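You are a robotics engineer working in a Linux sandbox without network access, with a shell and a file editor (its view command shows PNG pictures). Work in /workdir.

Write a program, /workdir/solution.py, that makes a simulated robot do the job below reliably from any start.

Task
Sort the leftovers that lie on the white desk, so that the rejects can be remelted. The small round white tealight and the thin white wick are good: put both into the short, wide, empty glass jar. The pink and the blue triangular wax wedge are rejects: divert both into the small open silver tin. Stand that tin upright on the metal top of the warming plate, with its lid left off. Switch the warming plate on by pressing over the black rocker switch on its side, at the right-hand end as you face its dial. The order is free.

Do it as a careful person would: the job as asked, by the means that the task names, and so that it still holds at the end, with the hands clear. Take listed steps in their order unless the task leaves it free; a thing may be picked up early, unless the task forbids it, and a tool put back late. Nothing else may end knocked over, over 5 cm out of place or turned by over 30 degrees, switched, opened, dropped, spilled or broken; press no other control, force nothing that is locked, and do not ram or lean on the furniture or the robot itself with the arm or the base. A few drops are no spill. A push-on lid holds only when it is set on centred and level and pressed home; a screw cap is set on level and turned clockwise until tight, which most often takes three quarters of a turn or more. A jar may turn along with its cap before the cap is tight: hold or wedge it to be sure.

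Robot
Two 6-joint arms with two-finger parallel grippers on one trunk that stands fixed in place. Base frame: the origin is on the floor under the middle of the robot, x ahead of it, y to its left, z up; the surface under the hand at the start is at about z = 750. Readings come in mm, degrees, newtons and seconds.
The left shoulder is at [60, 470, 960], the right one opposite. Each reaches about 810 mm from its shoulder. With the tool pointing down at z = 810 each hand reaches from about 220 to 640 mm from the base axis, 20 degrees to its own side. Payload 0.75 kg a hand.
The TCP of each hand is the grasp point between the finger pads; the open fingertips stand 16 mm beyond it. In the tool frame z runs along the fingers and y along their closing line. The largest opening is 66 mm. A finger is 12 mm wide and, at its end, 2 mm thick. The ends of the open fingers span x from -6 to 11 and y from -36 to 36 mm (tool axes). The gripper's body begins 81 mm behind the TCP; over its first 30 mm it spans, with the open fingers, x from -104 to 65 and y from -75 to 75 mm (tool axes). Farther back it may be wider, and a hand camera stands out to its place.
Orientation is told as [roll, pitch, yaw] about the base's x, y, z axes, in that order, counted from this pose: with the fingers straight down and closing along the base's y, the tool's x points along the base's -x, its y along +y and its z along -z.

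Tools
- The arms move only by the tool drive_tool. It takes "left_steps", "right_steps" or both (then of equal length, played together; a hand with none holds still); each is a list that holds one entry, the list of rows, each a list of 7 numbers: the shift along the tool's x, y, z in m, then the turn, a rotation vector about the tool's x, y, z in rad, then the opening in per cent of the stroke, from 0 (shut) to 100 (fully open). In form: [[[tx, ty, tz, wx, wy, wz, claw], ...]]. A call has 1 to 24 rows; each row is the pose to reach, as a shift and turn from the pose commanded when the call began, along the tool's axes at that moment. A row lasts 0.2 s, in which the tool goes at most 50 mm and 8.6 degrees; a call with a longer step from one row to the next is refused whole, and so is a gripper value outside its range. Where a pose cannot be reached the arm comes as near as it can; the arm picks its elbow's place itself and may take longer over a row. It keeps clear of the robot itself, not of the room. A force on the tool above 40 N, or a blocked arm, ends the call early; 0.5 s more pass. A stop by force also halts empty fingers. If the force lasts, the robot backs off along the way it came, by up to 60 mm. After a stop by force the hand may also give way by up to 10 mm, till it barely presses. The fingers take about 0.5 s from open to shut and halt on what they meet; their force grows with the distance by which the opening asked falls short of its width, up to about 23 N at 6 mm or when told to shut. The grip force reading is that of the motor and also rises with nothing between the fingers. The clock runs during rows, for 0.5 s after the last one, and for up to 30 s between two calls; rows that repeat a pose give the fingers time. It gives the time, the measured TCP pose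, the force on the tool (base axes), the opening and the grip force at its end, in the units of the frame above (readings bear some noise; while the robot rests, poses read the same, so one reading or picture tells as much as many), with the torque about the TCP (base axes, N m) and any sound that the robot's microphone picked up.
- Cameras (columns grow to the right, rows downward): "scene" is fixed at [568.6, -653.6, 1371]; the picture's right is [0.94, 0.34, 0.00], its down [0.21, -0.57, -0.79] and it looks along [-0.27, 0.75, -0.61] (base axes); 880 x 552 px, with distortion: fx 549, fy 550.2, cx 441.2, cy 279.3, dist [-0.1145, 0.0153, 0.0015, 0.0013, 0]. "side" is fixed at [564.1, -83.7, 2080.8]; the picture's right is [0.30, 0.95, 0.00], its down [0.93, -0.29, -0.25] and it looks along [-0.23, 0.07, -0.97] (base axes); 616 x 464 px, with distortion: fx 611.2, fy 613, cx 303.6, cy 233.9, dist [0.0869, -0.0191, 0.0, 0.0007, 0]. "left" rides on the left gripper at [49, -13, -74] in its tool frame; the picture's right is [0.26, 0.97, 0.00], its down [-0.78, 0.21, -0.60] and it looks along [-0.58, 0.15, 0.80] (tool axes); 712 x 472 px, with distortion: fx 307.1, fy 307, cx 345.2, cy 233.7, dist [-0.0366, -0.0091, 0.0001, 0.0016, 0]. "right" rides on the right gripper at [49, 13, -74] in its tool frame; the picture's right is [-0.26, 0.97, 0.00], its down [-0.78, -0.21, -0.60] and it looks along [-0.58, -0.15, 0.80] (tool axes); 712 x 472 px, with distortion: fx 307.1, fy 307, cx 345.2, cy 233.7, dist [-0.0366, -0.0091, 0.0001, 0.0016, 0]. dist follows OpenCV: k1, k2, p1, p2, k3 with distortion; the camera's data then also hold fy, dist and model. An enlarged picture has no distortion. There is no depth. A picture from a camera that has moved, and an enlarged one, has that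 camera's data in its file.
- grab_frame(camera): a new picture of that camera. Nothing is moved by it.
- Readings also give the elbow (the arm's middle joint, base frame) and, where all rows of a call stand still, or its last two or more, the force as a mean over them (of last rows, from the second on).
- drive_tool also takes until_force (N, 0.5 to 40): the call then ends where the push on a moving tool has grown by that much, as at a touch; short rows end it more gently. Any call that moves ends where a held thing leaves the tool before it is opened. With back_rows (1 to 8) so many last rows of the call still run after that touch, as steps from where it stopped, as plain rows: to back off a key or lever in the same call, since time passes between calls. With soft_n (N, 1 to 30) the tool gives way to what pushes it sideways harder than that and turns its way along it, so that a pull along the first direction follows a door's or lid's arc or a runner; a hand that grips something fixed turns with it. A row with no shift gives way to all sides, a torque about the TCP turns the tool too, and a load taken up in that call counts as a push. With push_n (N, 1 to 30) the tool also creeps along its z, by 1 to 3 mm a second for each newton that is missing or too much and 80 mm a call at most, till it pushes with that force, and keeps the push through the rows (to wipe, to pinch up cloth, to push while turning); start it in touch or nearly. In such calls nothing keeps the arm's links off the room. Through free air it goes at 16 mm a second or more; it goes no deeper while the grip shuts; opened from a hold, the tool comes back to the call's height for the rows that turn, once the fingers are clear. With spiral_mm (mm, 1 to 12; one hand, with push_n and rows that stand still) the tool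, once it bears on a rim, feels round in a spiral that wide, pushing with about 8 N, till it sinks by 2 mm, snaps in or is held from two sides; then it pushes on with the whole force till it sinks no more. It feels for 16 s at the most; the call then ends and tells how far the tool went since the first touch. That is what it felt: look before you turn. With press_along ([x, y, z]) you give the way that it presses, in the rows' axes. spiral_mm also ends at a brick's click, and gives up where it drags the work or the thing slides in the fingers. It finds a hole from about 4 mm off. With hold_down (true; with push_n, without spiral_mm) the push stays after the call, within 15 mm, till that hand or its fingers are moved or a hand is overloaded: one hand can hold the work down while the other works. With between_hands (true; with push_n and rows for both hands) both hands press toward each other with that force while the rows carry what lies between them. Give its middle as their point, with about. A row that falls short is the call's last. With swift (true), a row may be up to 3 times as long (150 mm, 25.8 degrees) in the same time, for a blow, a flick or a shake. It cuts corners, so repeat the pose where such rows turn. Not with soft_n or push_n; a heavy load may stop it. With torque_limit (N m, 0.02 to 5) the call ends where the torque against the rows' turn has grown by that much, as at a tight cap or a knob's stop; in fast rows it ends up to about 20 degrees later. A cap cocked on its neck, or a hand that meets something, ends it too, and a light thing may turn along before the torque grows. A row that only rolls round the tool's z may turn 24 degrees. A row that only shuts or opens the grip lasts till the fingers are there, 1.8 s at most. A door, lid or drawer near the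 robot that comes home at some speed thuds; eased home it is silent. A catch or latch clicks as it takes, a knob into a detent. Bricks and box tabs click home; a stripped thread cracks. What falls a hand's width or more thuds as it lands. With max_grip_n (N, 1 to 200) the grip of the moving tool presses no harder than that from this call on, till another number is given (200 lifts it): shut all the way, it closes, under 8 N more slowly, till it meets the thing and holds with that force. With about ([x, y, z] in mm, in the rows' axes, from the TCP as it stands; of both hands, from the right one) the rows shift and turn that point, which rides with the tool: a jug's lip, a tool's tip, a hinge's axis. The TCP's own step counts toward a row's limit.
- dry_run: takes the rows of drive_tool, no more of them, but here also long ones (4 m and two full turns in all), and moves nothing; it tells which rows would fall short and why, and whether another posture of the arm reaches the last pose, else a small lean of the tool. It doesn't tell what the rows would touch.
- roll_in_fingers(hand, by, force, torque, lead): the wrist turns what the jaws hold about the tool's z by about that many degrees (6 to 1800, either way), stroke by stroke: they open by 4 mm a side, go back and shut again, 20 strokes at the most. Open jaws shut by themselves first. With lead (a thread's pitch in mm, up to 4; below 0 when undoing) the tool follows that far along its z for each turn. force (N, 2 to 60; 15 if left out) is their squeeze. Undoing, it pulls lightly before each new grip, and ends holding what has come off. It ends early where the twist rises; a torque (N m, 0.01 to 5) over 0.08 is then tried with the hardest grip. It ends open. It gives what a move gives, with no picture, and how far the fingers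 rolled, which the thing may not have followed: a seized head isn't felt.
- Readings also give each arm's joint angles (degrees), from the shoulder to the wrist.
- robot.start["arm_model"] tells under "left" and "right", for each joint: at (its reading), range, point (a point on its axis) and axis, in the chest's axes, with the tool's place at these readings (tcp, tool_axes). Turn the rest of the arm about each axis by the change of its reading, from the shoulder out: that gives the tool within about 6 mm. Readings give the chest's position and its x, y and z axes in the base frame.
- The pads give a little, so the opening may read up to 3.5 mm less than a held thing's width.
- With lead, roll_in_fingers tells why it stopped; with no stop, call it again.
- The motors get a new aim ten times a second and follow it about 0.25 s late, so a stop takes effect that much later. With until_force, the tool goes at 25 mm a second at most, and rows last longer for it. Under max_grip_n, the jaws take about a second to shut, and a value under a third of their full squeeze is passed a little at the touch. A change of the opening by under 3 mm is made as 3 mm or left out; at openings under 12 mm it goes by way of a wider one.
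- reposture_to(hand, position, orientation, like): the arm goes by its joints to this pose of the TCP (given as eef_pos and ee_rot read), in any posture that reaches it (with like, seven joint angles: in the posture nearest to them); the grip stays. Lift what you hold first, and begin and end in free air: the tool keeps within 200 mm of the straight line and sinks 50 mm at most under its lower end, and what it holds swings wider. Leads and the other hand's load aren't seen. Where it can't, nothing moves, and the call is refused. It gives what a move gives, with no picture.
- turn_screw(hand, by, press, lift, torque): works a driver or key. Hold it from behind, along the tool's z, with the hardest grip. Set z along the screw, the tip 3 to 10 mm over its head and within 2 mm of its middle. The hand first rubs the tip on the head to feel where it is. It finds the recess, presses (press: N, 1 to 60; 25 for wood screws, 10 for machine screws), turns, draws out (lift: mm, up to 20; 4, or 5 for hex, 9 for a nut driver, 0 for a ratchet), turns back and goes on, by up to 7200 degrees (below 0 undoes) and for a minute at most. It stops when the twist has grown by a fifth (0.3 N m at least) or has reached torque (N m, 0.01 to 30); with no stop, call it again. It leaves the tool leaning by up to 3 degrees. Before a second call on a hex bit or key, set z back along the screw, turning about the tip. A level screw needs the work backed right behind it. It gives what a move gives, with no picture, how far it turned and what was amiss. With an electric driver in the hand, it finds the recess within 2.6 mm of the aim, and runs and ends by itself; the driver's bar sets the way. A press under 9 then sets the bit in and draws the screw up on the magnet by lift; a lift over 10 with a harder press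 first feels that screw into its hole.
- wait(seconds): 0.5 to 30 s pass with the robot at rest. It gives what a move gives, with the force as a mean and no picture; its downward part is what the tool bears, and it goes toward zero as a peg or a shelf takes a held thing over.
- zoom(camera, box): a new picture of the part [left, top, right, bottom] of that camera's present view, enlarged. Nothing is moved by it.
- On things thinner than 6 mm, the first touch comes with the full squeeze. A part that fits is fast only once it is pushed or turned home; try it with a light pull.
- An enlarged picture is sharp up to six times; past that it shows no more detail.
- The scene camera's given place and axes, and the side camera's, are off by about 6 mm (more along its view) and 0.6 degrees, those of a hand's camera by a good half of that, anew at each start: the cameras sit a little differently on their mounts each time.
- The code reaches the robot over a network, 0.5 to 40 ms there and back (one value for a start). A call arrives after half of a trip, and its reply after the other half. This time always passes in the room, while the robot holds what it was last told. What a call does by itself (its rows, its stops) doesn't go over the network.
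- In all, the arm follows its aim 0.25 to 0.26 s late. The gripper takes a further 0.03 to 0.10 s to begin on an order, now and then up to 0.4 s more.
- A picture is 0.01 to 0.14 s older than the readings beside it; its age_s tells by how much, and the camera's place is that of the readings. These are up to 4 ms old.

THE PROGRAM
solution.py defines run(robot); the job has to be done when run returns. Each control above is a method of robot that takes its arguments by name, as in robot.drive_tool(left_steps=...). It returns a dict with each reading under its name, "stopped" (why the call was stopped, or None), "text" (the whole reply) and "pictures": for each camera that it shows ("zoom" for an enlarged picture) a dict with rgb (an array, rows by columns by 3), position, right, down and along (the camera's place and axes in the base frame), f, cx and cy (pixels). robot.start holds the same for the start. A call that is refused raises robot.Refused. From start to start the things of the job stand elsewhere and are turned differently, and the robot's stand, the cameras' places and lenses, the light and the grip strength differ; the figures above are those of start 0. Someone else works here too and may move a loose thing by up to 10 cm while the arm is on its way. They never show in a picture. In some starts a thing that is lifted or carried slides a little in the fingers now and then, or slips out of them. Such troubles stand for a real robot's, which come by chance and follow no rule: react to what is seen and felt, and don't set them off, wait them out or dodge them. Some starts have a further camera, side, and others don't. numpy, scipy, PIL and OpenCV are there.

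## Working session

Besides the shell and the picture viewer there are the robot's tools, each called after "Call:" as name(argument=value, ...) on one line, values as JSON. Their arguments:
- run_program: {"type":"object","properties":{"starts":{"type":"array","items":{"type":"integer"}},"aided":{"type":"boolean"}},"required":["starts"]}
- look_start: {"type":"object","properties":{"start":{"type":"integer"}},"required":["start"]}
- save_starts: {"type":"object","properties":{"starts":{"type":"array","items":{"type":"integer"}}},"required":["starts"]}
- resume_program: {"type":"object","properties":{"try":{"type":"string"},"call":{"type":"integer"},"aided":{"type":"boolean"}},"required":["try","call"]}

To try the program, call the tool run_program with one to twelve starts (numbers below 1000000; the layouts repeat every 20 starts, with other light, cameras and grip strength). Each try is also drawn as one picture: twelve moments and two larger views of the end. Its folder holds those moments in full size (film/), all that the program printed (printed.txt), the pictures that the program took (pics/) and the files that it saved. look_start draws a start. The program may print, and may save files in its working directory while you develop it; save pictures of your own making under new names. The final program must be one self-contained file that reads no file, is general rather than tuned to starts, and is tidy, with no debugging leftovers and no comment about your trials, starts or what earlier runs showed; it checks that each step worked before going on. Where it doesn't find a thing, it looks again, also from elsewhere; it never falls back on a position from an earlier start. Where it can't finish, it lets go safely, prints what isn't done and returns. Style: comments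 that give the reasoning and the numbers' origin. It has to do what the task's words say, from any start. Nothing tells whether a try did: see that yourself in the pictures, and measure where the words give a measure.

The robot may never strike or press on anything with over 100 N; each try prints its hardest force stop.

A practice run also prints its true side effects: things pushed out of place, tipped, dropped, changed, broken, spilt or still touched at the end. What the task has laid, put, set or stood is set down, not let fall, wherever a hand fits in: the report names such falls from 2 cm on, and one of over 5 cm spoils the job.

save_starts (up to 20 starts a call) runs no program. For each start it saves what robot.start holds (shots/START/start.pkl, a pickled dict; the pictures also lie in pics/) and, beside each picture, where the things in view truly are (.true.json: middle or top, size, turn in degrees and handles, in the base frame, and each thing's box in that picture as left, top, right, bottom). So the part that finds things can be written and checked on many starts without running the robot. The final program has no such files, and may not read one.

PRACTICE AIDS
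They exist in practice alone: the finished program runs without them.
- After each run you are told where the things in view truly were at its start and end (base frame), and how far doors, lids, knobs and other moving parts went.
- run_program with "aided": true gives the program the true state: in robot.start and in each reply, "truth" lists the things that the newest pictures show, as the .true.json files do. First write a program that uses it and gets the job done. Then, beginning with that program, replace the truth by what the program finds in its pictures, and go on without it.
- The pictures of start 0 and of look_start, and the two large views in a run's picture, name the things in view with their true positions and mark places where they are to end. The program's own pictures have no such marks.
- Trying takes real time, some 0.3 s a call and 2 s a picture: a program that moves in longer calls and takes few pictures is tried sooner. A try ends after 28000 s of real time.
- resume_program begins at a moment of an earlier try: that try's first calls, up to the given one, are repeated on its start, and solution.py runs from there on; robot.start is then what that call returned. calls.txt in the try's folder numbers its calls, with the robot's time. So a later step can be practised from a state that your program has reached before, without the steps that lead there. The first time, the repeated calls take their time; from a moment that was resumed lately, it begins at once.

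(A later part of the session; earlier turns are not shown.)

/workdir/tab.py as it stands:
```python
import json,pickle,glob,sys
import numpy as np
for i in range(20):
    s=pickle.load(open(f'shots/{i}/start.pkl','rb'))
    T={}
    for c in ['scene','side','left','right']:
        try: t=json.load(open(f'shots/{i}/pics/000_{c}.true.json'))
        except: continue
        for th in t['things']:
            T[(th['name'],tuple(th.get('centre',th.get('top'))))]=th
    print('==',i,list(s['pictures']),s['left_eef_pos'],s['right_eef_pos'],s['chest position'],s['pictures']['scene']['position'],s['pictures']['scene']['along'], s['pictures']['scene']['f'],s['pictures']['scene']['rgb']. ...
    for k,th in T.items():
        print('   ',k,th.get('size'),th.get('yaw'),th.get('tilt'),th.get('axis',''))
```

```bash
cd /workdir; ls runs/002_start13 runs/002_start13/*/ | head -80; grep -v "^left_\|^chest" runs/002_start13/printed.txt | cut -c1-900 | head -90; head -12 runs/002_start13/calls.txt
```

```text
runs/002_start13:
calls.txt
film
film.png
pics
printed.txt
solution.py

runs/002_start13/film/:
00_0s.png
01_0s.png
02_6s.png
03_6s.png
04_11s.png
05_11s.png
06_16s.png
07_16s.png
08_21s.png
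09_21s.png
10_21s.png
11_21s.png

runs/002_start13/pics/:
000_left.json
000_left.png
000_right.json
000_right.png
000_scene.json
000_scene.png
000_side.json
000_side.png
002_right.json
002_right.png
003_zoom.json
003_zoom.png
004_zoom.json
004_zoom.png
005_zoom.json
005_zoom.png
008_right.json
008_right.png
## drive real 1.73 pics {} <class 'dict'> <class 'dict'>
time_s: 1.6
right_eef_pos: [316.6, -157.6, 1012.6]
right_ee_rot: [-0.4, 0.3, 0.2]
right_contact_force: [4.4, 3.8, 6.1]
right_ft_torque: [-0.4, 0.22, 0.04]
right_opening: 65.9
right_grip_force: 0.0
right_joint angles: [50.6, 9.5, 0.0, 87.0, 0.0, 84.1, 50.4]
right_elbow: [129.0, -386.0, 1245.8]
right joints allow a turn about the tool's z of: [120.0, -220.0]
['stopped', 'text', 'time_s', 'left_eef_pos', 'left_ee_rot', 'left_contact_force', 'left_ft_torque', 'left_opening', 'left_grip_force', 'left_joint angles', 'left_elbow', 'right_eef_pos', 'right_ee_rot', 'right_contact_force', 'right_ft_torque', 'right_opening', 'right_grip_force', 'right_joint angles', 'right_elbow', "right joints allow a turn about the tool's z of", 'chest position', 'chest axes', 'pictures']
## grab real 1.62 pics {'right': (472, 712, 3)} <class 'dict'> <class 'dict'>
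taken
['stopped', 'text', 'taken', 'pictures']
## zoom real 1.12 pics {'zoom': (475, 712, 3)} <class 'dict'> <class 'dict'>
1.90 times; it has an f, cx and cy of its own
{'position': array([ 268.4, -144.9, 1087.5]), 'right': array([ 0.2524,  0.9675, -0.0071]), 'down': array([ 0.779 , -0.1988,  0.5946]), 'along': array([ 0.574 , -0.1557, -0.804 ]), 'f': 584.8, 'cx': 289.1, 'cy': 470.2, 'age_s': 0.045}
## zoom real 1.54 pics {'zoom': (548, 880, 3)} <class 'dict'> <class 'dict'>
3.63 times; it has an f, cx and cy of its own
{'position': array([ 687. ,  490.3, 1485.8]), 'right': array([-0.8149,  0.5796,  0.    ]), 'down': array([ 0.4205,  0.5912, -0.6882]), 'along': array([-0.3989, -0.5608, -0.7255]), 'f': 2374.2, 'cx': 224.0, 'cy': 33.9, 'age_s': 0.064}
## zoom real 1.52 pics {'zoom': (548, 880, 3)} <class 'dict'> <class 'dict'>
4.95 times; it has an f, cx and cy of its own
{'position': array([ 687. ,  490.3, 1485.8]), 'right': array([-0.8149,  0.5796,  0.    ]), 'down': array([ 0.4205,  0.5912, -0.6882]), 'along': array([-0.3989, -0.5608, -0.7255]), 'f': 3238.9, 'cx': 22.5, 'cy': -102.4, 'age_s': 0.114}
## dry real 0.36 pics {} <class 'dict'> <class 'dict'>
right hand would fall short: row 1 (row 1: the arm is stretched; short by 74.0 mm and 0.0 degrees; no clear posture reaches the last pose from here; it does with the tool turned by [21.0, -21.0, 0.0] degrees about the base axes)
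['stopped', 'text', 'right hand would fall short', 'pictures']
## drive real 1.51 pics {} <class 'dict'> <class 'dict'>
time_s: 3.4
right_eef_pos: [414.1, -184.3, 912.2]
right_ee_rot: [-0.5, 0.7, 0.1]
right_contact_force: [-13.0, -9.4, -1.4]
right_ft_torque: [-0.35, 0.28, 0.0]
right_opening: 33.0
right_grip_force: 0.1
right_joint angles: [38.9, 23.6, 0.0, 85.6, 0.1, 71.7, 38.7]
right_elbow: [195.9, -360.0, 1211.1]
right joints allow a turn about the tool's z of: [130.0, -210.0]
## grab real 1.53 pics {'right': (472, 712, 3)} <class 'dict'> <class 'dict'>
taken
## wait real 1.64 pics {} <class 'dict'> <class 'dict'>
time_s: 4.9
right_eef_pos: [414.9, -184.3, 911.8]
right_ee_rot: [-0.5, 0.7, 0.2]
right_contact_force: [-13.0, -9.1, -0.3]
right_mean force: [-12.34, -9.3, 0.0]
right_ft_torque: [-0.31, 0.3, -0.02]
right_opening: 33.0
right_grip_force: 0.1
right_joint angles: [38.8, 23.8, 0.0, 85.5, 0.1, 71.6, 38.6]
right_elbow: [197.1, -360.1, 1211.0]
[415.1, -184.1, 911.9] [-0.5, 0.6, 0.2] [-7.6, -5.8, 0.7] 0.9836881160736084
[415.3, -183.8, 911.7] [-0.4, 0.6, 0.2] [-1.9, -2.3, 2.0] 1.6673102378845215
[415.3, -183.4, 910.8] [-0.3, 0.5, 0.2] [6.4, 4.2, 4.5] 0.9743478298187256
[414.6, -182.7, 910.7] [-0.3, 0.5, 0.2] [6.9, 4.1, 4.1] 0.7008001804351807
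[414.1, -182.3, 909.9] [-0.3, 0.5, 0.2] [6.8, 4.0, 4.3] 0.690192699432373
[412.7, -182.8, 908.9] [-0.5, 0.6, 0.2] [8.7, 5.1, 3.3] 0.7865524291992188
[412.6, -182.8, 908.7] [-0.5, 0.7, 0.2] [8.3, 6.6, 3.7] 0.9880495071411133
[412.9, -182.5, 908.1] [-0.4, 0.5, 0.2] [8.1, 5.2, 4.3] 1.003117561340332
[412.2, -181.9, 907.2] [-0.3, 0.5, 0.1] [6.8, 5.1, 4.5] 1.494518756866455
[412.2, -181.7, 907.0] [-0.3, 0.4, 0.2] [5.8, 4.2, 5.5] 0.6976161003112793
[411.6, -182.3, 905.9] [-0.3, 0.5, 0.2] [6.8, 6.1, 3.8] 0.6950078010559082
[411.8, -182.1, 905.7] [-0.3, 0.5, 0.2] [5.0, 4.3, 4.5] 0.808438777923584
[411.6, -182.2, 905.5] [-0.3, 0.5, 0.2] [6.0, 4.6, 2.8] 0.6971821784973145
[411.5, -182.3, 905.4] [-0.3, 0.5, 0.2] [3.5, 3.4, -1.1] 0.8157243728637695
[410.2, -183.3, 905.7] [-0.6, 0.9, 0.2] [-4.8, -4.5, -4.9] 0.6874182224273682
[409.5, -183.7, 906.1] [-0.8, 1.1, 0.2] [-6.9, -6.3, -5.3] 1.3635432720184326
[409.5, -184.1, 906.9] [-0.9, 1.2, 0.2] [-6.3, -6.1, -6.6] 0.7699739933013916
[409.4, -184.1, 907.4] [-0.9, 1.3, 0.2] [-6.0, -6.4, -6.7] 0.8065438270568848
[409.5, -183.8, 908.6] [-1.0, 1.4, 0.2] [-5.4, -3.8, -6.4] 0.6753396987915039
[409.1, -183.9, 909.7] [-1.1, 1.4, 0.2] [-4.2, -3.6, -7.6] 0.6444549560546875
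[409.0, -183.8, 910.4] [-1.1, 1.5, 0.2] [-4.3, -3.8, -7.4] 0.7017238140106201
[409.0, -183.9, 911.7] [-1.2, 1.6, 0.2] [-2.7, -2.9, -8.1] 0.8384172916412354
['Refused', '__class__', '__delattr__', '__dict__', '__dir__', '__doc__', '__eq__', '__firstlineno__', '__format__', '__ge__', '__getattr__', '__getattribute__', '__getstate__', '__gt__', '__hash__', '__init__', '__init_subclass__', '__le__', '__lt__', '__module__', '__ne__', '__new__', '__reduce__', '__reduce_ex__', '__repr__', '__setattr__', '__sizeof__', '__static_attributes__', '__str__', '__subclasshook__', '__weakref__', '_answer', '_n', 'start']
1 1.6 s drive_tool
2 1.7 s grab_frame
3 1.7 s zoom
4 1.7 s zoom
5 1.8 s zoom
6 1.8 s dry_run
7 3.4 s drive_tool
8 3.4 s grab_frame
9 4.9 s wait
10 5.6 s drive_tool
11 6.4 s drive_tool
12 7.1 s drive_tool
```

```bash
cd /workdir; cat > mont.py <<'E'
import sys
from PIL import Image, ImageDraw
def mont(files,out,cols=2,scale=1.0,labels=None):
    ims=[Image.open(f).convert('RGB') if isinstance(f,str) else Image.fromarray(f) for f in files]
    ims=[im.resize((int(im.width*scale),int(im.height*scale)),Image.LANCZOS) if scale!=1 else im for im in ims]
    W=max(i.width for i in ims);H=max(i.height for i in ims)
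    rows=(len(ims)+cols-1)//cols
    m=Image.new('RGB',(W*cols,H*rows))
    for j,im in enumerate(ims):
        m.paste(im,((j%cols)*W,(j//cols)*H))
        t=labels[j] if labels else (files[j].split('/')[-1] if isinstance(files[j],str) else '')
        d=ImageDraw.Draw(m); d.rectangle([(j%cols)*W,(j//cols)*H,(j%cols)*W+6*len(t)+4,(j//cols)*H+12],fill='black'); d.text(((j%cols)*W+2,(j//cols)*H),t,fill='yellow')
    m.save(out)
if __name__=='__main__':
    mont(sys.argv[4:],sys.argv[1],int(sys.argv[2]),float(sys.argv[3]))
E
python3 mont.py pics/a.png 2 0.85 runs/002_start13/pics/00{2_right,3_zoom,4_zoom,8_right}.png
```

```text
(no output)
```

View /workdir/pics/a.png

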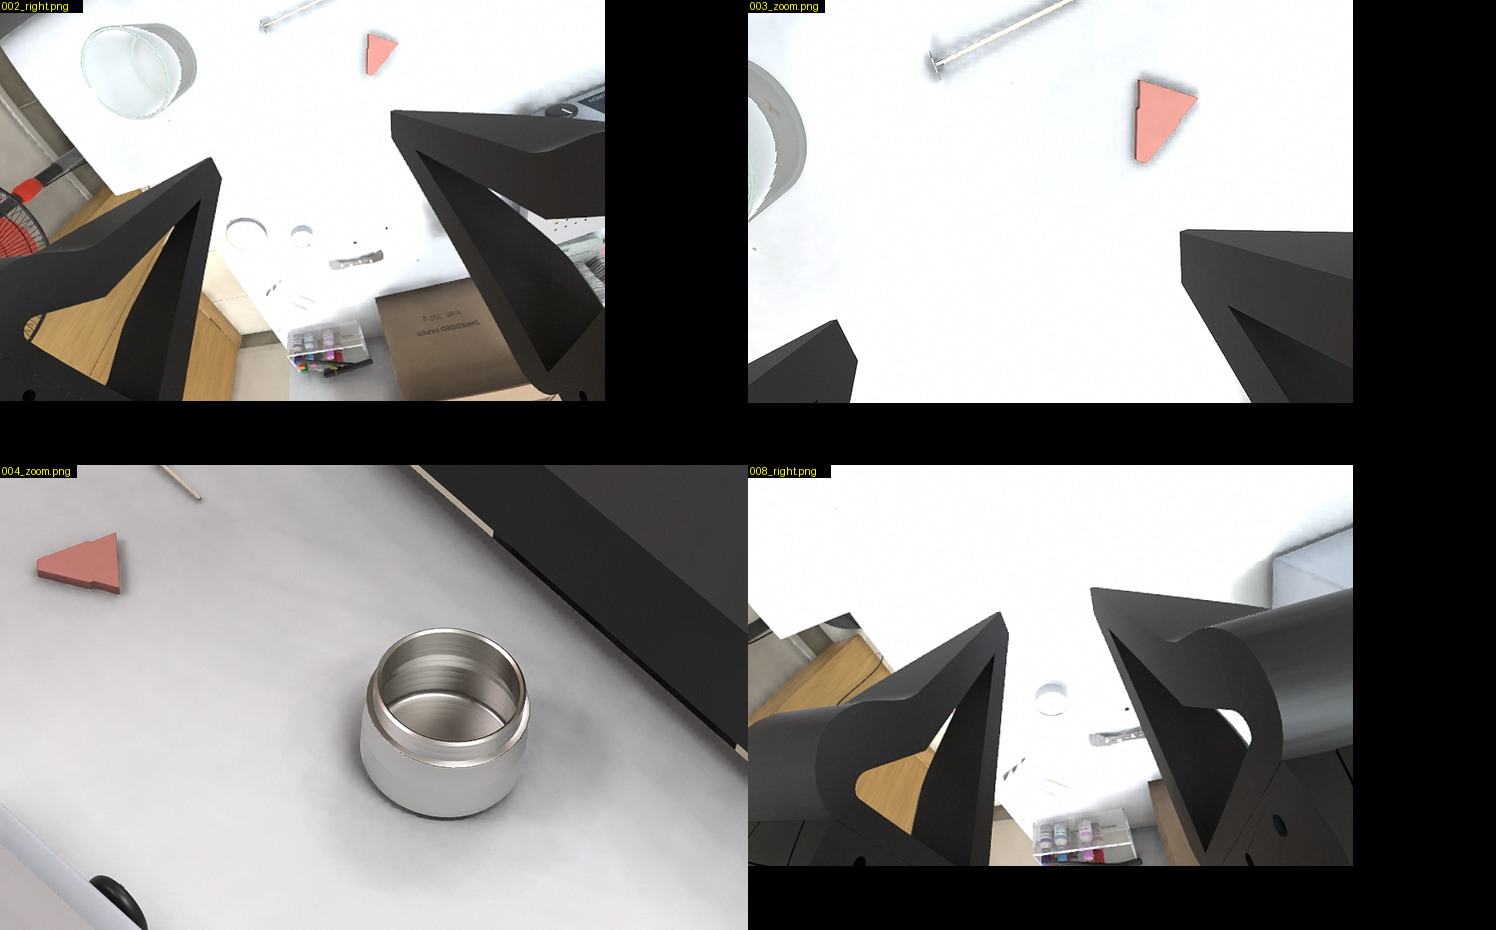

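```bash
cd /workdir; cat > pnp0.py <<'E'
import json,pickle,numpy as np,cv2
from scipy.optimize import least_squares
from scipy.spatial.transform import Rotation as Rot
def proj(P,pos,R,p):
    c=(P-pos)@R
    x=c[:,0]/c[:,2];y=c[:,1]/c[:,2]
    if 'dist' in p:
        k1,k2,p1,p2,k3=p['dist'];r2=x*x+y*y;g=1+k1*r2+k2*r2*r2
        x,y=x*g+2*p1*x*y+p2*(r2+2*x*x),y*g+p1*(r2+2*y*y)+2*p2*x*y
    return np.c_[p['f']*x+p['cx'],p.get('fy',p['f'])*y+p['cy']]
def pts(t):
    n=t['name'];c=np.array(t.get('centre',[0,0,0]))
    a=np.linspace(0,2*np.pi,48,endpoint=False)
    cyl=lambda r,z:np.c_[c[0]+r*np.cos(a),c[1]+r*np.sin(a),np.full(48,z)]
    if n=='tealight': return np.r_[cyl(19,750),cyl(19,765)]
    if n=='candle tin': return np.r_[cyl(35,752),cyl(36,788),cyl(31,800)]
    if n=='candle tin lid': return np.r_[cyl(35,750),cyl(35,761)]
    if n=='empty candle jar': return np.r_[cyl(38,750),cyl(39.5,838)]
    if n=='wax wedge': return np.r_[cyl(15,750),cyl(15,756)]
    if n in('warming plate dial','warming plate switch'): return c[None]+np.array([[0,0,5.],[0,0,-5]])
    if n=='waxy wick holder': return c[None]+np.array([[0,50,0.],[0,-50,0]])
def solve(p,things):
    R0=np.c_[p['right'],p['down'],p['along']];u,_,vt=np.linalg.svd(R0);R0=u@vt;pos0=np.array(p['position'])
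    ob=[(pts(t),np.array(t['box'],float)) for t in things if 'box' in t and pts(t) is not None]
    H,W=p['rgb'].shape[:2]
    ob=[o for o in ob if o[1][0]>-5 and o[1][1]>-5 and o[1][2]<W+5 and o[1][3]<H+5]
    def res(x):
        R=Rot.from_rotvec(x[:3]).as_matrix()@R0;r=[]
        for P,b in ob:
            uv=proj(P,pos0+x[3:],R,p);r+=list((uv.min(0)+uv.max(0))/2-(b[:2]+b[2:])/2+0.5)
        return np.r_[r,x[3:]/10]
    s=least_squares(res,np.zeros(6),loss='soft_l1')
    return s.x,len(ob),np.sqrt(np.mean(s.fun[:-3]**2)) if ob else 0
if __name__=='__main__':
  np.set_printoptions(precision=1,suppress=True)
  for c in ['left','right','scene']:
    for i in range(20):
        s=pickle.load(open(f'shots/{i}/start.pkl','rb'))
        p=s['pictures'][c];T=json.load(open(f'shots/{i}/pics/000_{c}.true.json'))['things']
        x,n,e=solve(p,T)
        g=p['rgb'].min(2)
        print(c,i,n,'%.1f'%e,np.degrees(x[:3]),x[3:],'sat %.2f'%(g>=250).mean(),'p90',np.percentile(g,90))
E
python3 pnp0.py
```

```text
left 0 3 1.0 [-0.5  4.  -0.2] [0.6 2.1 4.6] sat 0.00 p90 200.0
left 1 3 0.3 [ 1.2 -1.  -5.1] [-3.6  6.8 -3.1] sat 0.03 p90 244.0
left 2 2 0.1 [ 1.  -3.9 -0.4] [-0.4  2.8 -8. ] sat 0.00 p90 201.0
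left 3 2 0.2 [ 2.8  0.4 -2.9] [-0.1  1.5  8.1] sat 0.00 p90 230.0
left 4 3 1.2 [-0.5 -1.7 -1.9] [0.5 0.3 3.2] sat 0.00 p90 228.0
left 5 4 0.9 [ 2.3 -0.3  1.2] [ 1.6 -0.8 -0.9] sat 0.00 p90 218.0
left 6 3 2.1 [1.5 1.2 1.7] [ -0.9 -10.3   6.9] sat 0.00 p90 210.0
left 7 4 0.7 [-0.1  3.4 -0.5] [-2.  -1.6  8.8] sat 0.00 p90 218.0
left 8 1 0.0 [0.6 1.2 0.2] [-0.  0. -0.] sat 0.00 p90 216.0
left 9 3 0.4 [ 3.5  1.3 -0.9] [ 4.5 -6.2 11.7] sat 0.00 p90 221.0
left 10 3 1.6 [ 0.1 -3.6  0.6] [ -0.7   2.8 -11.8] sat 0.00 p90 207.0
left 11 3 0.7 [ 3.  -2.5 -3.6] [ 0.1  9.1 -1.3] sat 0.00 p90 201.0
left 12 4 0.9 [-0.3  0.2 -2.4] [-2.2  4.2 13.3] sat 0.00 p90 208.0
left 13 4 1.7 [ 0.3  1.8 -2.8] [ 0.3  8.7 13.9] sat 0.00 p90 220.0
left 14 4 0.7 [ 2.5 -1.4 -1.2] [-3.   4.  -6.3] sat 0.00 p90 226.0
left 15 5 1.4 [-2.   1.2 -1.9] [-9.7  6.8 -1. ] sat 0.01 p90 236.0
left 16 3 0.5 [-1.7 -2.8  0.1] [-6.2 -1.2 -4.8] sat 0.00 p90 204.0
left 17 5 3.8 [0.2 0.  0.8] [-4.5  5.5 -9.4] sat 0.00 p90 223.0
left 18 4 0.4 [-0.7  1.6  0.6] [-0.5 -3.7 -1.6] sat 0.00 p90 215.0
left 19 3 2.8 [ 2.  -0.3  2.8] [-4.1 -2.7  1.6] sat 0.00 p90 204.0
right 0 3 0.4 [-0.4 -1.   0.3] [-3.3  3.7 -2.3] sat 0.01 p90 218.0
right 1 4 0.4 [-4.1 -0.3 -0.1] [ 9.7 -4.  -3.6] sat 0.00 p90 204.0
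right 2 2 0.1 [ 0.2 -2.  -0.6] [ 1.2  2.2 -3.8] sat 0.00 p90 203.0
right 3 6 5.0 [ 0.9 -0.2  3.9] [-3.2 -2.1  2.3] sat 0.00 p90 210.0
right 4 5 0.2 [-2.7 -3.3 -2.2] [-2.8  1.5 -8.4] sat 0.00 p90 190.0
right 5 4 0.3 [-0.5 -1.8 -0.2] [-1.6 -3.6 -4.1] sat 0.00 p90 211.0
right 6 3 0.3 [ 1.7 -0.6 -5.1] [ 0.7  6.6 -3.7] sat 0.00 p90 214.0
right 7 5 6.1 [-0.9 -2.7  0.9] [-11.7   7.4  -5.5] sat 0.00 p90 209.0
right 8 5 3.6 [-4.  -1.1  1.1] [ 2.4 19.4 -2.6] sat 0.00 p90 207.0
right 9 6 2.7 [-0.8 -0.9  1. ] [-5.1 -9.4 -3.3] sat 0.00 p90 191.0
right 10 6 1.2 [ 0.3  1.6 -1.1] [ 3.3  0.9 -1.2] sat 0.00 p90 184.0
right 11 4 1.1 [-0.1 -3.6 -1.2] [-5.3  9.6 -9.2] sat 0.00 p90 180.0
right 12 6 4.0 [ 6.   2.8 -2.1] [ -2.2 -12.8   4.3] sat 0.00 p90 191.0
right 13 5 0.8 [ 1.9 -1.3 -2.7] [ -5.9 -13.1 -10.3] sat 0.38 p90 255.0
right 14 5 2.2 [-1.2 -0.9 -4.8] [-16.7  20.7  11.8] sat 0.01 p90 226.0
right 15 6 2.1 [ 2.7  3.3 -5.9] [1.6 0.6 1.7] sat 0.00 p90 208.0
right 16 4 1.2 [-4.3 -1.1 -1.1] [ 1.6 13.8 -4. ] sat 0.00 p90 189.0
right 17 6 2.0 [0.9 2.5 0.2] [15.6 13.5 11.7] sat 0.00 p90 215.0
right 18 5 0.6 [ 0.3 -0.7  0.2] [-5.  -0.6  1.4] sat 0.00 p90 195.0
right 19 5 1.3 [-0.6  3.2  3.5] [ 8.9 -2.1 -1.5] sat 0.00 p90 193.0
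scene 0 7 0.6 [ 0.1 -0.6  0.1] [ 3.9  7.6 -0.9] sat 0.00 p90 218.0
scene 1 7 1.1 [-0.1 -0.5 -0.7] [-4.5  3.8  7.9] sat 0.00 p90 213.0
scene 2 8 1.0 [-0.1 -0.1 -0.4] [-0.6 -2.6 -2.4] sat 0.00 p90 203.0
scene 3 9 1.2 [-0.  -0.5  0.2] [-4.9 10.1  1.5] sat 0.00 p90 195.0
scene 4 8 1.2 [-0.7  0.2 -0.4] [ 4.8 -7.4  9.2] sat 0.00 p90 202.0
scene 5 6 1.0 [-0.5 -0.1  0.3] [-1.7  4.7  2.1] sat 0.00 p90 207.0
scene 6 7 1.0 [-0.2 -0.2  0.3] [ -4.9   5.1 -10. ] sat 0.00 p90 208.0
scene 7 7 0.8 [-0.2 -0.3 -0.3] [-1.8  6.9 10.3] sat 0.00 p90 203.0
scene 8 7 1.0 [-0.  0.  0.] [-1.3 -8.6  7.2] sat 0.00 p90 207.0
scene 9 8 1.9 [ 0.6  0.6 -0.2] [1.7 0.9 3.9] sat 0.00 p90 188.0
scene 10 8 0.7 [ 0.3  0.1 -0.1] [-5.1  5.6  0.1] sat 0.00 p90 190.0
scene 11 7 1.9 [0.  0.5 0.6] [ 1.3  7.1 -5.9] sat 0.01 p90 235.0
scene 12 6 0.6 [-0.5 -0.3  1. ] [ 6.  -3.2  3.9] sat 0.00 p90 210.0
scene 13 7 0.9 [-0.1  0.4 -1.1] [2.6 0.8 1.6] sat 0.00 p90 229.0
scene 14 9 2.3 [-0.7 -0.7  0.1] [ 3.8 10.4  1.6] sat 0.00 p90 212.0
scene 15 9 1.4 [-0.5 -0.  -0.2] [-2.7 -1.  -7.4] sat 0.00 p90 189.0
scene 16 8 0.6 [-0.1 -0.6  0.4] [ 3.1 -2.8  5.6] sat 0.00 p90 198.0
scene 17 7 1.6 [-0.5 -0.5 -0.8] [ 5.6 -0.   1.3] sat 0.00 p90 203.0
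scene 18 7 0.7 [-0.1 -0.1  0.1] [ 1.   0.8 11.3] sat 0.00 p90 216.0
scene 19 7 1.2 [-1.   0.2 -0.2] [9.7 6.7 0.9] sat 0.00 p90 211.0
```

```bash
cd /workdir
cat > dev.py <<'E'
import numpy as np, pickle
from scipy.spatial.transform import Rotation as Rot
R_DOWN=np.diag([-1.,1,-1])
def rpy2R(r): return Rot.from_euler('xyz',r,degrees=True).as_matrix()@R_DOWN
def R2rpy(R): return Rot.from_matrix(R@R_DOWN).as_euler('xyz',degrees=True)
def rv(v): return Rot.from_rotvec(v).as_matrix()
def lg(R): return Rot.from_matrix(R).as_rotvec()
class Arm:
    def __init__(s,robot,side):
        s.robot,s.side=robot,side; s.r=robot.start
        s.cp,s.cR=s.pose(); s.claw=100
    def pose(s): return np.array(s.r[s.side+'_eef_pos'],float),rpy2R(s.r[s.side+'_ee_rot'])
    def go(s,p=None,R=None,claw=None,step=35,hold=0,**kw):
        p=s.cp if p is None else np.array(p,float); R=s.cR if R is None else R
        if claw is not None: s.claw=claw
        w=lg(s.cR.T@R); n=int(max(1,np.ceil(np.linalg.norm(p-s.cp)/step),np.ceil(np.degrees(np.linalg.norm(w))/7)))
        P=[(s.cp+(p-s.cp)*(i+1)/n,s.cR@rv(w*(i+1)/n)) for i in range(n)]+[(p,R)]*hold
        while P:
            c,P=P[:24],P[24:]
            rows=[list(s.cR.T@(a-s.cp)/1000)+list(lg(s.cR.T@b))+[s.claw] for a,b in c]
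            s.r=s.robot.drive_tool(**{s.side+'_steps':[[[float(x) for x in r] for r in rows]]},**kw)
            s.cp,s.cR=c[-1]
            if s.r['stopped']: print('STOP',s.r['stopped'],s.r['text']); break
        return s.r
    def show(s,tag=''):
        p,R=s.pose()
        print(tag,s.side,'cmd',s.cp.round(1),'err',(p-s.cp).round(1),np.degrees(lg(R@s.cR.T)).round(1),'F',s.r[s.side+'_contact_force'],'q',s.r[s.side+'_joint angles'],s.r[s.side+'_opening'])
E
cat > solution.py <<'E'
import sys,os
print(os.getcwd(),os.listdir('.'))
sys.path.insert(0,'/workdir')
from dev import *
def run(robot):
    L=Arm(robot,'left');Rr=Arm(robot,'right')
    data=[]
    def pic(a,tag):
        r=robot.grab_frame(camera=a.side)
        data.append((tag,a.side,{k:v for k,v in a.r.items() if k!='pictures'},r['pictures'][a.side],r.get('truth')))
    Rr.go([250,-300,1100]); Rr.show()
    for p,rpy in [([450,160,1050],[0,0,0]),([450,160,1000],[0,0,0]),([450,160,950],[0,0,0]),([450,160,1000],[0,0,0]),([450,160,1050],[0,0,0]),
                  ([500,160,1050],[0,0,0]),([500,160,1000],[0,0,0]),([500,160,950],[0,0,0]),([450,200,950],[0,0,0]),([450,120,950],[0,0,0]),
                  ([400,120,950],[0,0,0]),([400,160,950],[0,-15,0]),([350,160,950],[0,-30,0]),([300,160,950],[0,-30,0]),([500,260,980],[0,0,-45]),([530,260,980],[0,0,-90]),([530,330,980],[0,-20,-90]),
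                  ([500,100,980],[0,0,45]),([530,80,980],[0,0,90]),([450,160,980],[20,0,0]),([450,160,980],[-20,0,0]),([520,160,980],[0,15,0]),([450,160,1000],[0,0,0]),([450,160,1000],[0,0,0])]:
        L.go(p,rpy2R(rpy)); L.show(str(rpy)); pic(L,'cal')
    L.go([250,300,1100],rpy2R([0,0,0])); L.show()
    pickle.dump(data,open('cal.pkl','wb'))
    T=robot.grab_frame(camera='scene')['truth']
    print(type(T))
    T=T if isinstance(T,list) else T.get('things',T)
    print(T)
E
```

```text
(no output)
```

Call:
run_program(starts=[0], aided=true)

```text
start 0: the program ran to its end; ended at 40 s after 51 calls; force stops 0; side effects: none; picture: runs/003_start0/film.png
truly, at the start (base frame, mm): tealight middle [469.0, -263.0, 758.0], turned 18.0 degrees; empty candle jar middle [261.0, -263.0, 794.0], turned -127.0 degrees; waxed wick middle [369.0, -97.0, 758.0], turned 71.0 degrees; wax wedge middle [228.0, 14.0, 753.0], turned 103.0 degrees; candle tin middle [311.0, 115.0, 775.0], turned 10.0 degrees; wax wedge middle [397.0, 288.0, 753.0], turned 59.0 degrees; warming plate top [537.0, 159.0, 862.0], turned -82.0 degrees; warming plate switch middle [568.0, 6.0, 806.0], turned to -0.0 degrees (shut 0.0, open 24.0); warming plate dial middle [452.0, 125.0, 795.0], turned to 0.0 degrees (shut 0.0, open 210.0); warming plate middle [541.0, 151.0, 806.0], turned -82.0 degrees; candle tin lid middle [550.0, -320.0, 755.0], turned -90.0 degrees; heat gun middle [500.0, 452.0, 774.0], turned -103.0 degrees
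truly, at the end (base frame, mm): tealight middle [469.0, -263.0, 758.0], turned 18.0 degrees; empty candle jar middle [261.0, -263.0, 794.0], turned -127.0 degrees; waxed wick middle [369.0, -97.0, 758.0], turned 71.0 degrees; wax wedge middle [228.0, 14.0, 753.0], turned 103.0 degrees; candle tin middle [311.0, 115.0, 775.0], turned 10.0 degrees; wax wedge middle [397.0, 288.0, 753.0], turned 59.0 degrees; warming plate top [537.0, 159.0, 862.0], turned -82.0 degrees; warming plate switch middle [568.0, 6.0, 806.0], turned to -0.0 degrees (shut 0.0, open 24.0); heat gun switch middle [508.0, 491.0, 803.0], turned to -0.0 degrees (shut 0.0, open 24.0); heat gun cord middle [548.0, 701.0, 947.0]; heat gun middle [500.0, 452.0, 774.0], turned -103.0 degrees; wax wedge middle [261.0, 720.0, 753.0], turned 50.0 degrees; wax wedge middle [303.0, 755.0, 753.0], turned -80.0 degrees; wax wedge middle [214.0, 726.0, 753.0], turned -75.0 degrees; wax wedge middle [243.0, 760.0, 753.0], turned 110.0 degrees; warming plate middle [541.0, 151.0, 806.0], turned -82.0 degrees
truly, parts that move: warming plate switch turns from 0 (shut) to 24 (open) degrees: -0 at the start, -0 to -0 on the way, -0 at the end; warming plate dial turns from 0 (shut) to 210 (open) degrees: 0 at the start, 0 to 0 on the way, 0 at the end; front box flap turns from 0 (shut) to 200 (open) degrees: 181.1 at the start, 181.1 to 181.1 on the way, 181.1 at the end; heat gun switch turns from 0 (shut) to 24 (open) degrees: -0 at the start, -0 to -0 on the way, -0 at the end; tare key slides from 0 (shut) to 2 (open) mm: -0 at the start, -0 to -0 on the way, -0 at the end; left box flap turns from 0 (shut) to 200 (open) degrees: 158.1 at the start, 158.1 to 158.1 on the way, 158.1 at the end
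 12.1, 78.5, -21.8] 65.9
 left cmd [ 250.  300. 1100.] err [173.2 200.4 -78.5] [-14.1  -2.3 -42.9] F [-0.4, -0.8, -9.8] q [-11.7, 4.7, 0.0, 92.7, 12.7, 88.4, -55.9] 65.9
<class 'list'>
[{'name': 'tealight', 'centre': [469.0, -263.0, 758.0], 'size': [38.0, 38.0, 17.0], 'yaw': 18.0, 'tilt': 0, 'foot_top_z': [750.0, 767.0]}, {'name': 'empty candle jar', 'centre': [261.0, -263.0, 794.0], 'size': [80.0, 78.0, 88.0], 'yaw': -127.0, 'tilt': 0, 'foot_top_z': [750.0, 838.0]}, {'name': 'waxed wick', 'centre': [369.0, -97.0, 758.0], 'size': [110.0, 13.0, 15.0], 'yaw': 71.0, 'tilt': 0, 'foot_top_z': [750.0, 765.0]}, {'name': 'wax wedge', 'centre': [228.0, 14.0, 753.0], 'size': [37.0, 39.0, 6.0], 'yaw': 103.0, 'tilt': 0, 'foot_top_z': [750.0, 756.0]}, {'name': 'candle tin', 'centre': [311.0, 115.0, 775.0], 'size': [72.0, 72.0, 50.0], 'yaw': 10.0, 'tilt': 0, 'foot_top_z': [750.0, 800.0]}, {'name': 'wax wedge', 'centre': [397.0, 288.0, 753.0], 'size': [37.0, 39.0, 6.0], 'yaw': 59.0, 'tilt': 0, 'foot_top_z': [750.0, 756.0]}, {'name': 'warming plate', 'top': [537.0, 159.0, 862.0], 'size': [200.0, 104.0], 'yaw': -82.0}, {'name': 'warming plate switch', 'centre': [568.0, 6.0, 806.0], 'moves': 'turns', 'axis': [-0.99, -0.14, 0.0], 'pivot': [567.0, 7.0, 806.0], 'now': -0.0, 'shut_open': [0.0, 24.0]}, {'name': 'heat gun switch', 'centre': [508.0, 491.0, 803.0], 'moves': 'turns', 'axis': [0.98, -0.22, 0.0], 'pivot': [508.0, 490.0, 801.0], 'now': -0.0, 'shut_open': [0.0, 24.0]}, {'name': 'heat gun cord', 'centre': [548.0, 701.0, 947.0], 'corners': [[645.0, 796.0, 1469.0], [489.0, 765.0, 755.0], [421.0, 493.0, 753.0], [491.0, 477.0, 753.0]], 'top_z': 1469.0}, {'name': 'heat gun', 'centre': [500.0, 452.0, 774.0], 'size': [226.0, 66.0, 58.0], 'yaw': -103.0, 'tilt': 4, 'foot_top_z': [736.0, 811.0]},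 {'name': 'wax wedge', 'centre': [261.0, 720.0, 753.0], 'size': [35.0, 37.0, 6.0], 'yaw': 50.0, 'tilt': 0, 'foot_top_z': [750.0, 756.0]}, {'name': 'wax wedge', 'centre': [303.0, 755.0, 753.0], 'size': [35.0, 37.0, 6.0], 'yaw': -80.0, 'tilt': 0, 'foot_top_z': [750.0, 756.0]}, {'name': 'wax wedge', 'centre': [214.0, 726.0, 753.0], 'size': [35.0, 37.0, 6.0], 'yaw': -75.0, 'tilt': 0, 'foot_top_z': [750.0, 756.0]}, {'name': 'wax wedge', 'centre': [243.0, 760.0, 753.0], 'size': [35.0, 37.0, 6.0], 'yaw': 110.0, 'tilt': 0, 'foot_top_z': [750.0, 756.0]}, {'name': 'warming plate', 'centre': [541.0, 151.0, 806.0], 'size': [292.0, 162.0, 112.0], 'yaw': -82.0, 'tilt': 0, 'foot_top_z': [750.0, 862.0]}]
```

```bash
cd /workdir; ls -la . runs/003_start0; cut -c1-260 runs/003_start0/printed.txt | head -40
```

```text
.:
total 52
drwxr-xr-x  7 agent agent 4096 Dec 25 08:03 .
drwxr-xr-x 22 root  root  4096 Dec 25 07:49 ..
drwxr-xr-x  2 agent agent 4096 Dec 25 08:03 __pycache__
-rw-r--r--  1 agent agent 1561 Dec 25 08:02 dev.py
-rw-r--r--  1 agent agent  893 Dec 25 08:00 mont.py
drwxr-xr-x  2 agent agent 4096 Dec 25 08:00 pics
-rw-r--r--  1 agent agent 2224 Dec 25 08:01 pnp0.py
drwxr-xr-x  4 agent agent 4096 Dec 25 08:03 runs
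drwxr-xr-x 22 agent agent 4096 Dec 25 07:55 shots
-rw-r--r--  1 agent agent 1353 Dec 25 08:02 solution.py
drwxr-xr-x  3 agent agent 4096 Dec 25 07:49 start0
-rw-r--r--  1 agent agent  769 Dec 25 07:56 tab.py

runs/003_start0:
total 25060
drwxr-xr-x 4 agent agent     4096 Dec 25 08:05 .
drwxr-xr-x 4 agent agent     4096 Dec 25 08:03 ..
-rw-r--r-- 1 agent agent 24378107 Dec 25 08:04 cal.pkl
-rw-r--r-- 1 agent agent     1047 Jan  1  1970 calls.txt
drwxr-xr-x 2 agent agent     4096 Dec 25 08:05 film
-rw-r--r-- 1 agent agent  1247273 Jan  1  1970 film.png
drwxr-xr-x 2 agent agent     4096 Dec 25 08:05 pics
-rw-r--r-- 1 agent agent     6240 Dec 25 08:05 printed.txt
-rw-r--r-- 1 agent agent     1353 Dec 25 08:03 solution.py
/workdir/runs/003_start0 ['.link', 'solution.py', 'printed.txt', 'pics']
 right cmd [ 250. -300. 1100.] err [4.3 5.2 0.4] [ 0.1  0.1 -0. ] F [9.0, 8.9, 5.9] q [42.0, -17.6, 0.0, 100.7, 0.1, 97.5, 41.9] 65.9
[0, 0, 0] left cmd [ 450.  160. 1050.] err [-6.1 -2.2  1.9] [-0.3  0.  -0.2] F [-20.5, 16.8, -13.5] q [39.0, 29.7, 0.0, 48.6, 0.3, 101.5, 38.8] 65.9
[0, 0, 0] left cmd [ 450.  160. 1000.] err [-1.4 -3.  -4.4] [ 0.3  0.7 -0.2] F [14.9, -13.4, 6.3] q [38.7, 30.0, 0.0, 58.9, 0.3, 91.8, 38.5] 65.9
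[0, 0, 0] left cmd [450. 160. 950.] err [-2.3 -1.7 -1. ] [ 0.1  0.4 -0.2] F [10.5, -10.4, 4.4] q [38.7, 30.1, 0.0, 67.8, 0.3, 82.6, 38.4] 65.9
[0, 0, 0] left cmd [ 450.  160. 1000.] err [ -2.9   0.4 -15.1] [ 0.9  1.5 -0.2] F [-6.0, 3.2, -9.1] q [38.5, 30.0, 0.0, 61.0, 0.3, 90.7, 38.2] 65.9
[0, 0, 0] left cmd [ 450.  160. 1050.] err [-2.8  1.1  1.3] [-0.2  0.1 -0.2] F [-20.6, 15.1, -11.9] q [38.5, 29.9, 0.0, 48.4, 0.3, 101.7, 38.2] 65.9
[0, 0, 0] left cmd [ 500.  160. 1050.] err [-8.3  2.5  3.5] [-0.2  0.  -0.1] F [-12.2, 8.1, -3.5] q [35.4, 47.9, 0.0, 15.1, 0.2, 116.9, 35.3] 65.9
[0, 0, 0] left cmd [ 500.  160. 1000.] err [ -4.4   0.3 -15.2] [ 1.   1.8 -0.1] F [30.8, -21.9, 7.2] q [35.3, 41.8, 0.0, 40.6, 0.3, 99.7, 35.2] 65.9
[0, 0, 0] left cmd [500. 160. 950.] err [ -5.    0.7 -12.9] [ 0.8  1.6 -0.1] F [26.2, -17.9, 3.9] q [35.3, 40.6, 0.0, 51.8, 0.3, 89.4, 35.2] 65.9
[0, 0, 0] left cmd [450. 200. 950.] err [ -5.4  -1.1 -11.5] [ 0.6  1.5 -0.1] F [18.6, -14.2, 2.1] q [35.0, 25.6, 0.0, 77.2, 0.4, 78.8, 34.8] 65.9
[0, 0, 0] left cmd [450. 120. 950.] err [-7.7  1.8  1.9] [-0.4  0.1 -0.1] F [-18.3, 17.6, -6.1] q [42.2, 34.1, 0.0, 60.5, 0.4, 85.3, 42.0] 65.9
[0, 0, 0] left cmd [400. 120. 950.] err [ -5.    1.1 -14.7] [ 0.9  1.4 -0.1] F [18.0, -16.6, 1.5] q [46.0, 28.5, 0.0, 73.1, 0.4, 80.1, 45.8] 65.9
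[0, -15, 0] left cmd [400. 160. 950.] err [ -6.6  -2.3 -11.1] [ 0.8  1.2 -0. ] F [14.1, -14.3, 0.3] q [47.8, 16.3, 0.0, 92.7, -12.0, 62.6, 52.4] 65.9
[0, -30, 0] left cmd [350. 160. 950.] err [-3.   0.3 -7.4] [0.6 0.8 0.2] F [9.0, -15.6, -0.5] q [58.7, 7.1, 0.0, 109.3, -32.1, 52.6, 76.1] 65.9
[0, -30, 0] left cmd [300. 160. 950.] err [-4.6 -0.5 -6.8] [ 0.2  0.2 -0.2] F [7.7, -14.6, -2.7] q [66.3, 2.8, 0.0, 115.1, -34.0, 54.5, 84.3] 65.9
[0, 0, -45] left cmd [500. 260. 980.] err [-10.9   0.1   0.3] [-0.5  0.1 -0.1] F [-18.0, 9.5, -6.1] q [25.8, 24.5, 0.0, 70.9, 0.5, 84.5, -19.3] 65.9
[0, 0, -90] left cmd [530. 260. 980.] err [-9.1 -0.7  0.1] [-0.5  0.1  0.2] F [-24.2, 10.7, -8.3] q [24.4, 31.3, 0.0, 59.8, 0.4, 88.9, -65.5] 65.9
[0, -20, -90] left cmd [530. 330. 980.] err [ -5.8  -1.7 -14.6] [-0.1  1.8 -0.2] F [24.6, -4.4, 2.5] q [8.9, 25.0, 0.0, 75.3, 20.4, 79.0, -84.8] 65.9
[0, 0, 45] left cmd [500. 100. 980.] err [-5.3  8.5  2.4] [-0.4 -0.6 -3.6] F [-14.4, 13.5, -3.4] q [39.7, 54.3, 0.0, 17.1, 0.1, 107.9, 81.1] 65.9
[0, 0, 90] left cmd [530.  80. 980.] err [-34.7  27.3   1.7] [ -0.4  -0.9 -44.8] F [-11.2, 10.5, -2.0] q [39.8, 55.1, 0.0, 15.6, 0.1, 108.3, 85.0] 65.9
[20, 0, 0] left cmd [450. 160. 980.] err [ 43.6  58.8 -16.5] [ -0.2   1.1 -44.5] F [20.3, -17.2, 3.4] q [37.7, 28.4, 0.0, 70.0, -19.7, 80.7, -3.9] 65.9
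[-20, 0, 0] left cmd [450. 160. 980.] err [42.1 60.6 -0.8] [ -0.1  -1.  -44.6] F [-25.4, 10.2, -7.6] q [22.7, 34.1, 0.0, 57.4, 18.6, 95.1, -21.5] 65.9
[0, 15, 0] left cmd [520. 160. 980.] err [-2.5 36.4 -1. ] [-12.7  -3.7 -43.2] F [-18.2, 9.7, -4.0] q [28.0, 54.8, 0.0, 17.8, 8.7, 116.9, -13.5] 65.9
[0, 0, 0] left cmd [ 450.  160. 1000.] err [ 19.   84.4 -23.5] [-12.2  -1.8 -43.3] F [20.1, -10.5, 2.5] q [23.8, 20.7, 0.0, 78.5, 12.1, 78.9, -21.8] 65.9
[0, 0, 0] left cmd [ 450.  160. 1000.] err [ 18.2  84.6 -23.5] [-12.3  -2.  -43.2] F [21.4, -10.6, 3.4] q [23.8, 20.4, 0.0, 79.0, 12.1, 78.5, -21.8] 65.9
 left cmd [ 250.  300. 1100.] err [173.2 200.4 -78.5] [-14.1  -2.3 -42.9] F [-0.4, -0.8, -9.8] q [-11.7, 4.7, 0.0, 92.7, 12.7, 88.4, -55.9] 65.9
<class 'list'>
[{'name': 'tealight', 'centre': [469.0, -263.0, 758.0], 'size': [38.0, 38.0, 17.0], 'yaw': 18.0, 'tilt': 0, 'foot_top_z': [750.0, 767.0]}, {'name': 'empty candle jar', 'centre': [261.0, -263.0, 794.0], 'size': [80.0, 78.0, 88.0], 'yaw': -127.0, 'tilt': 0, 'foo
```

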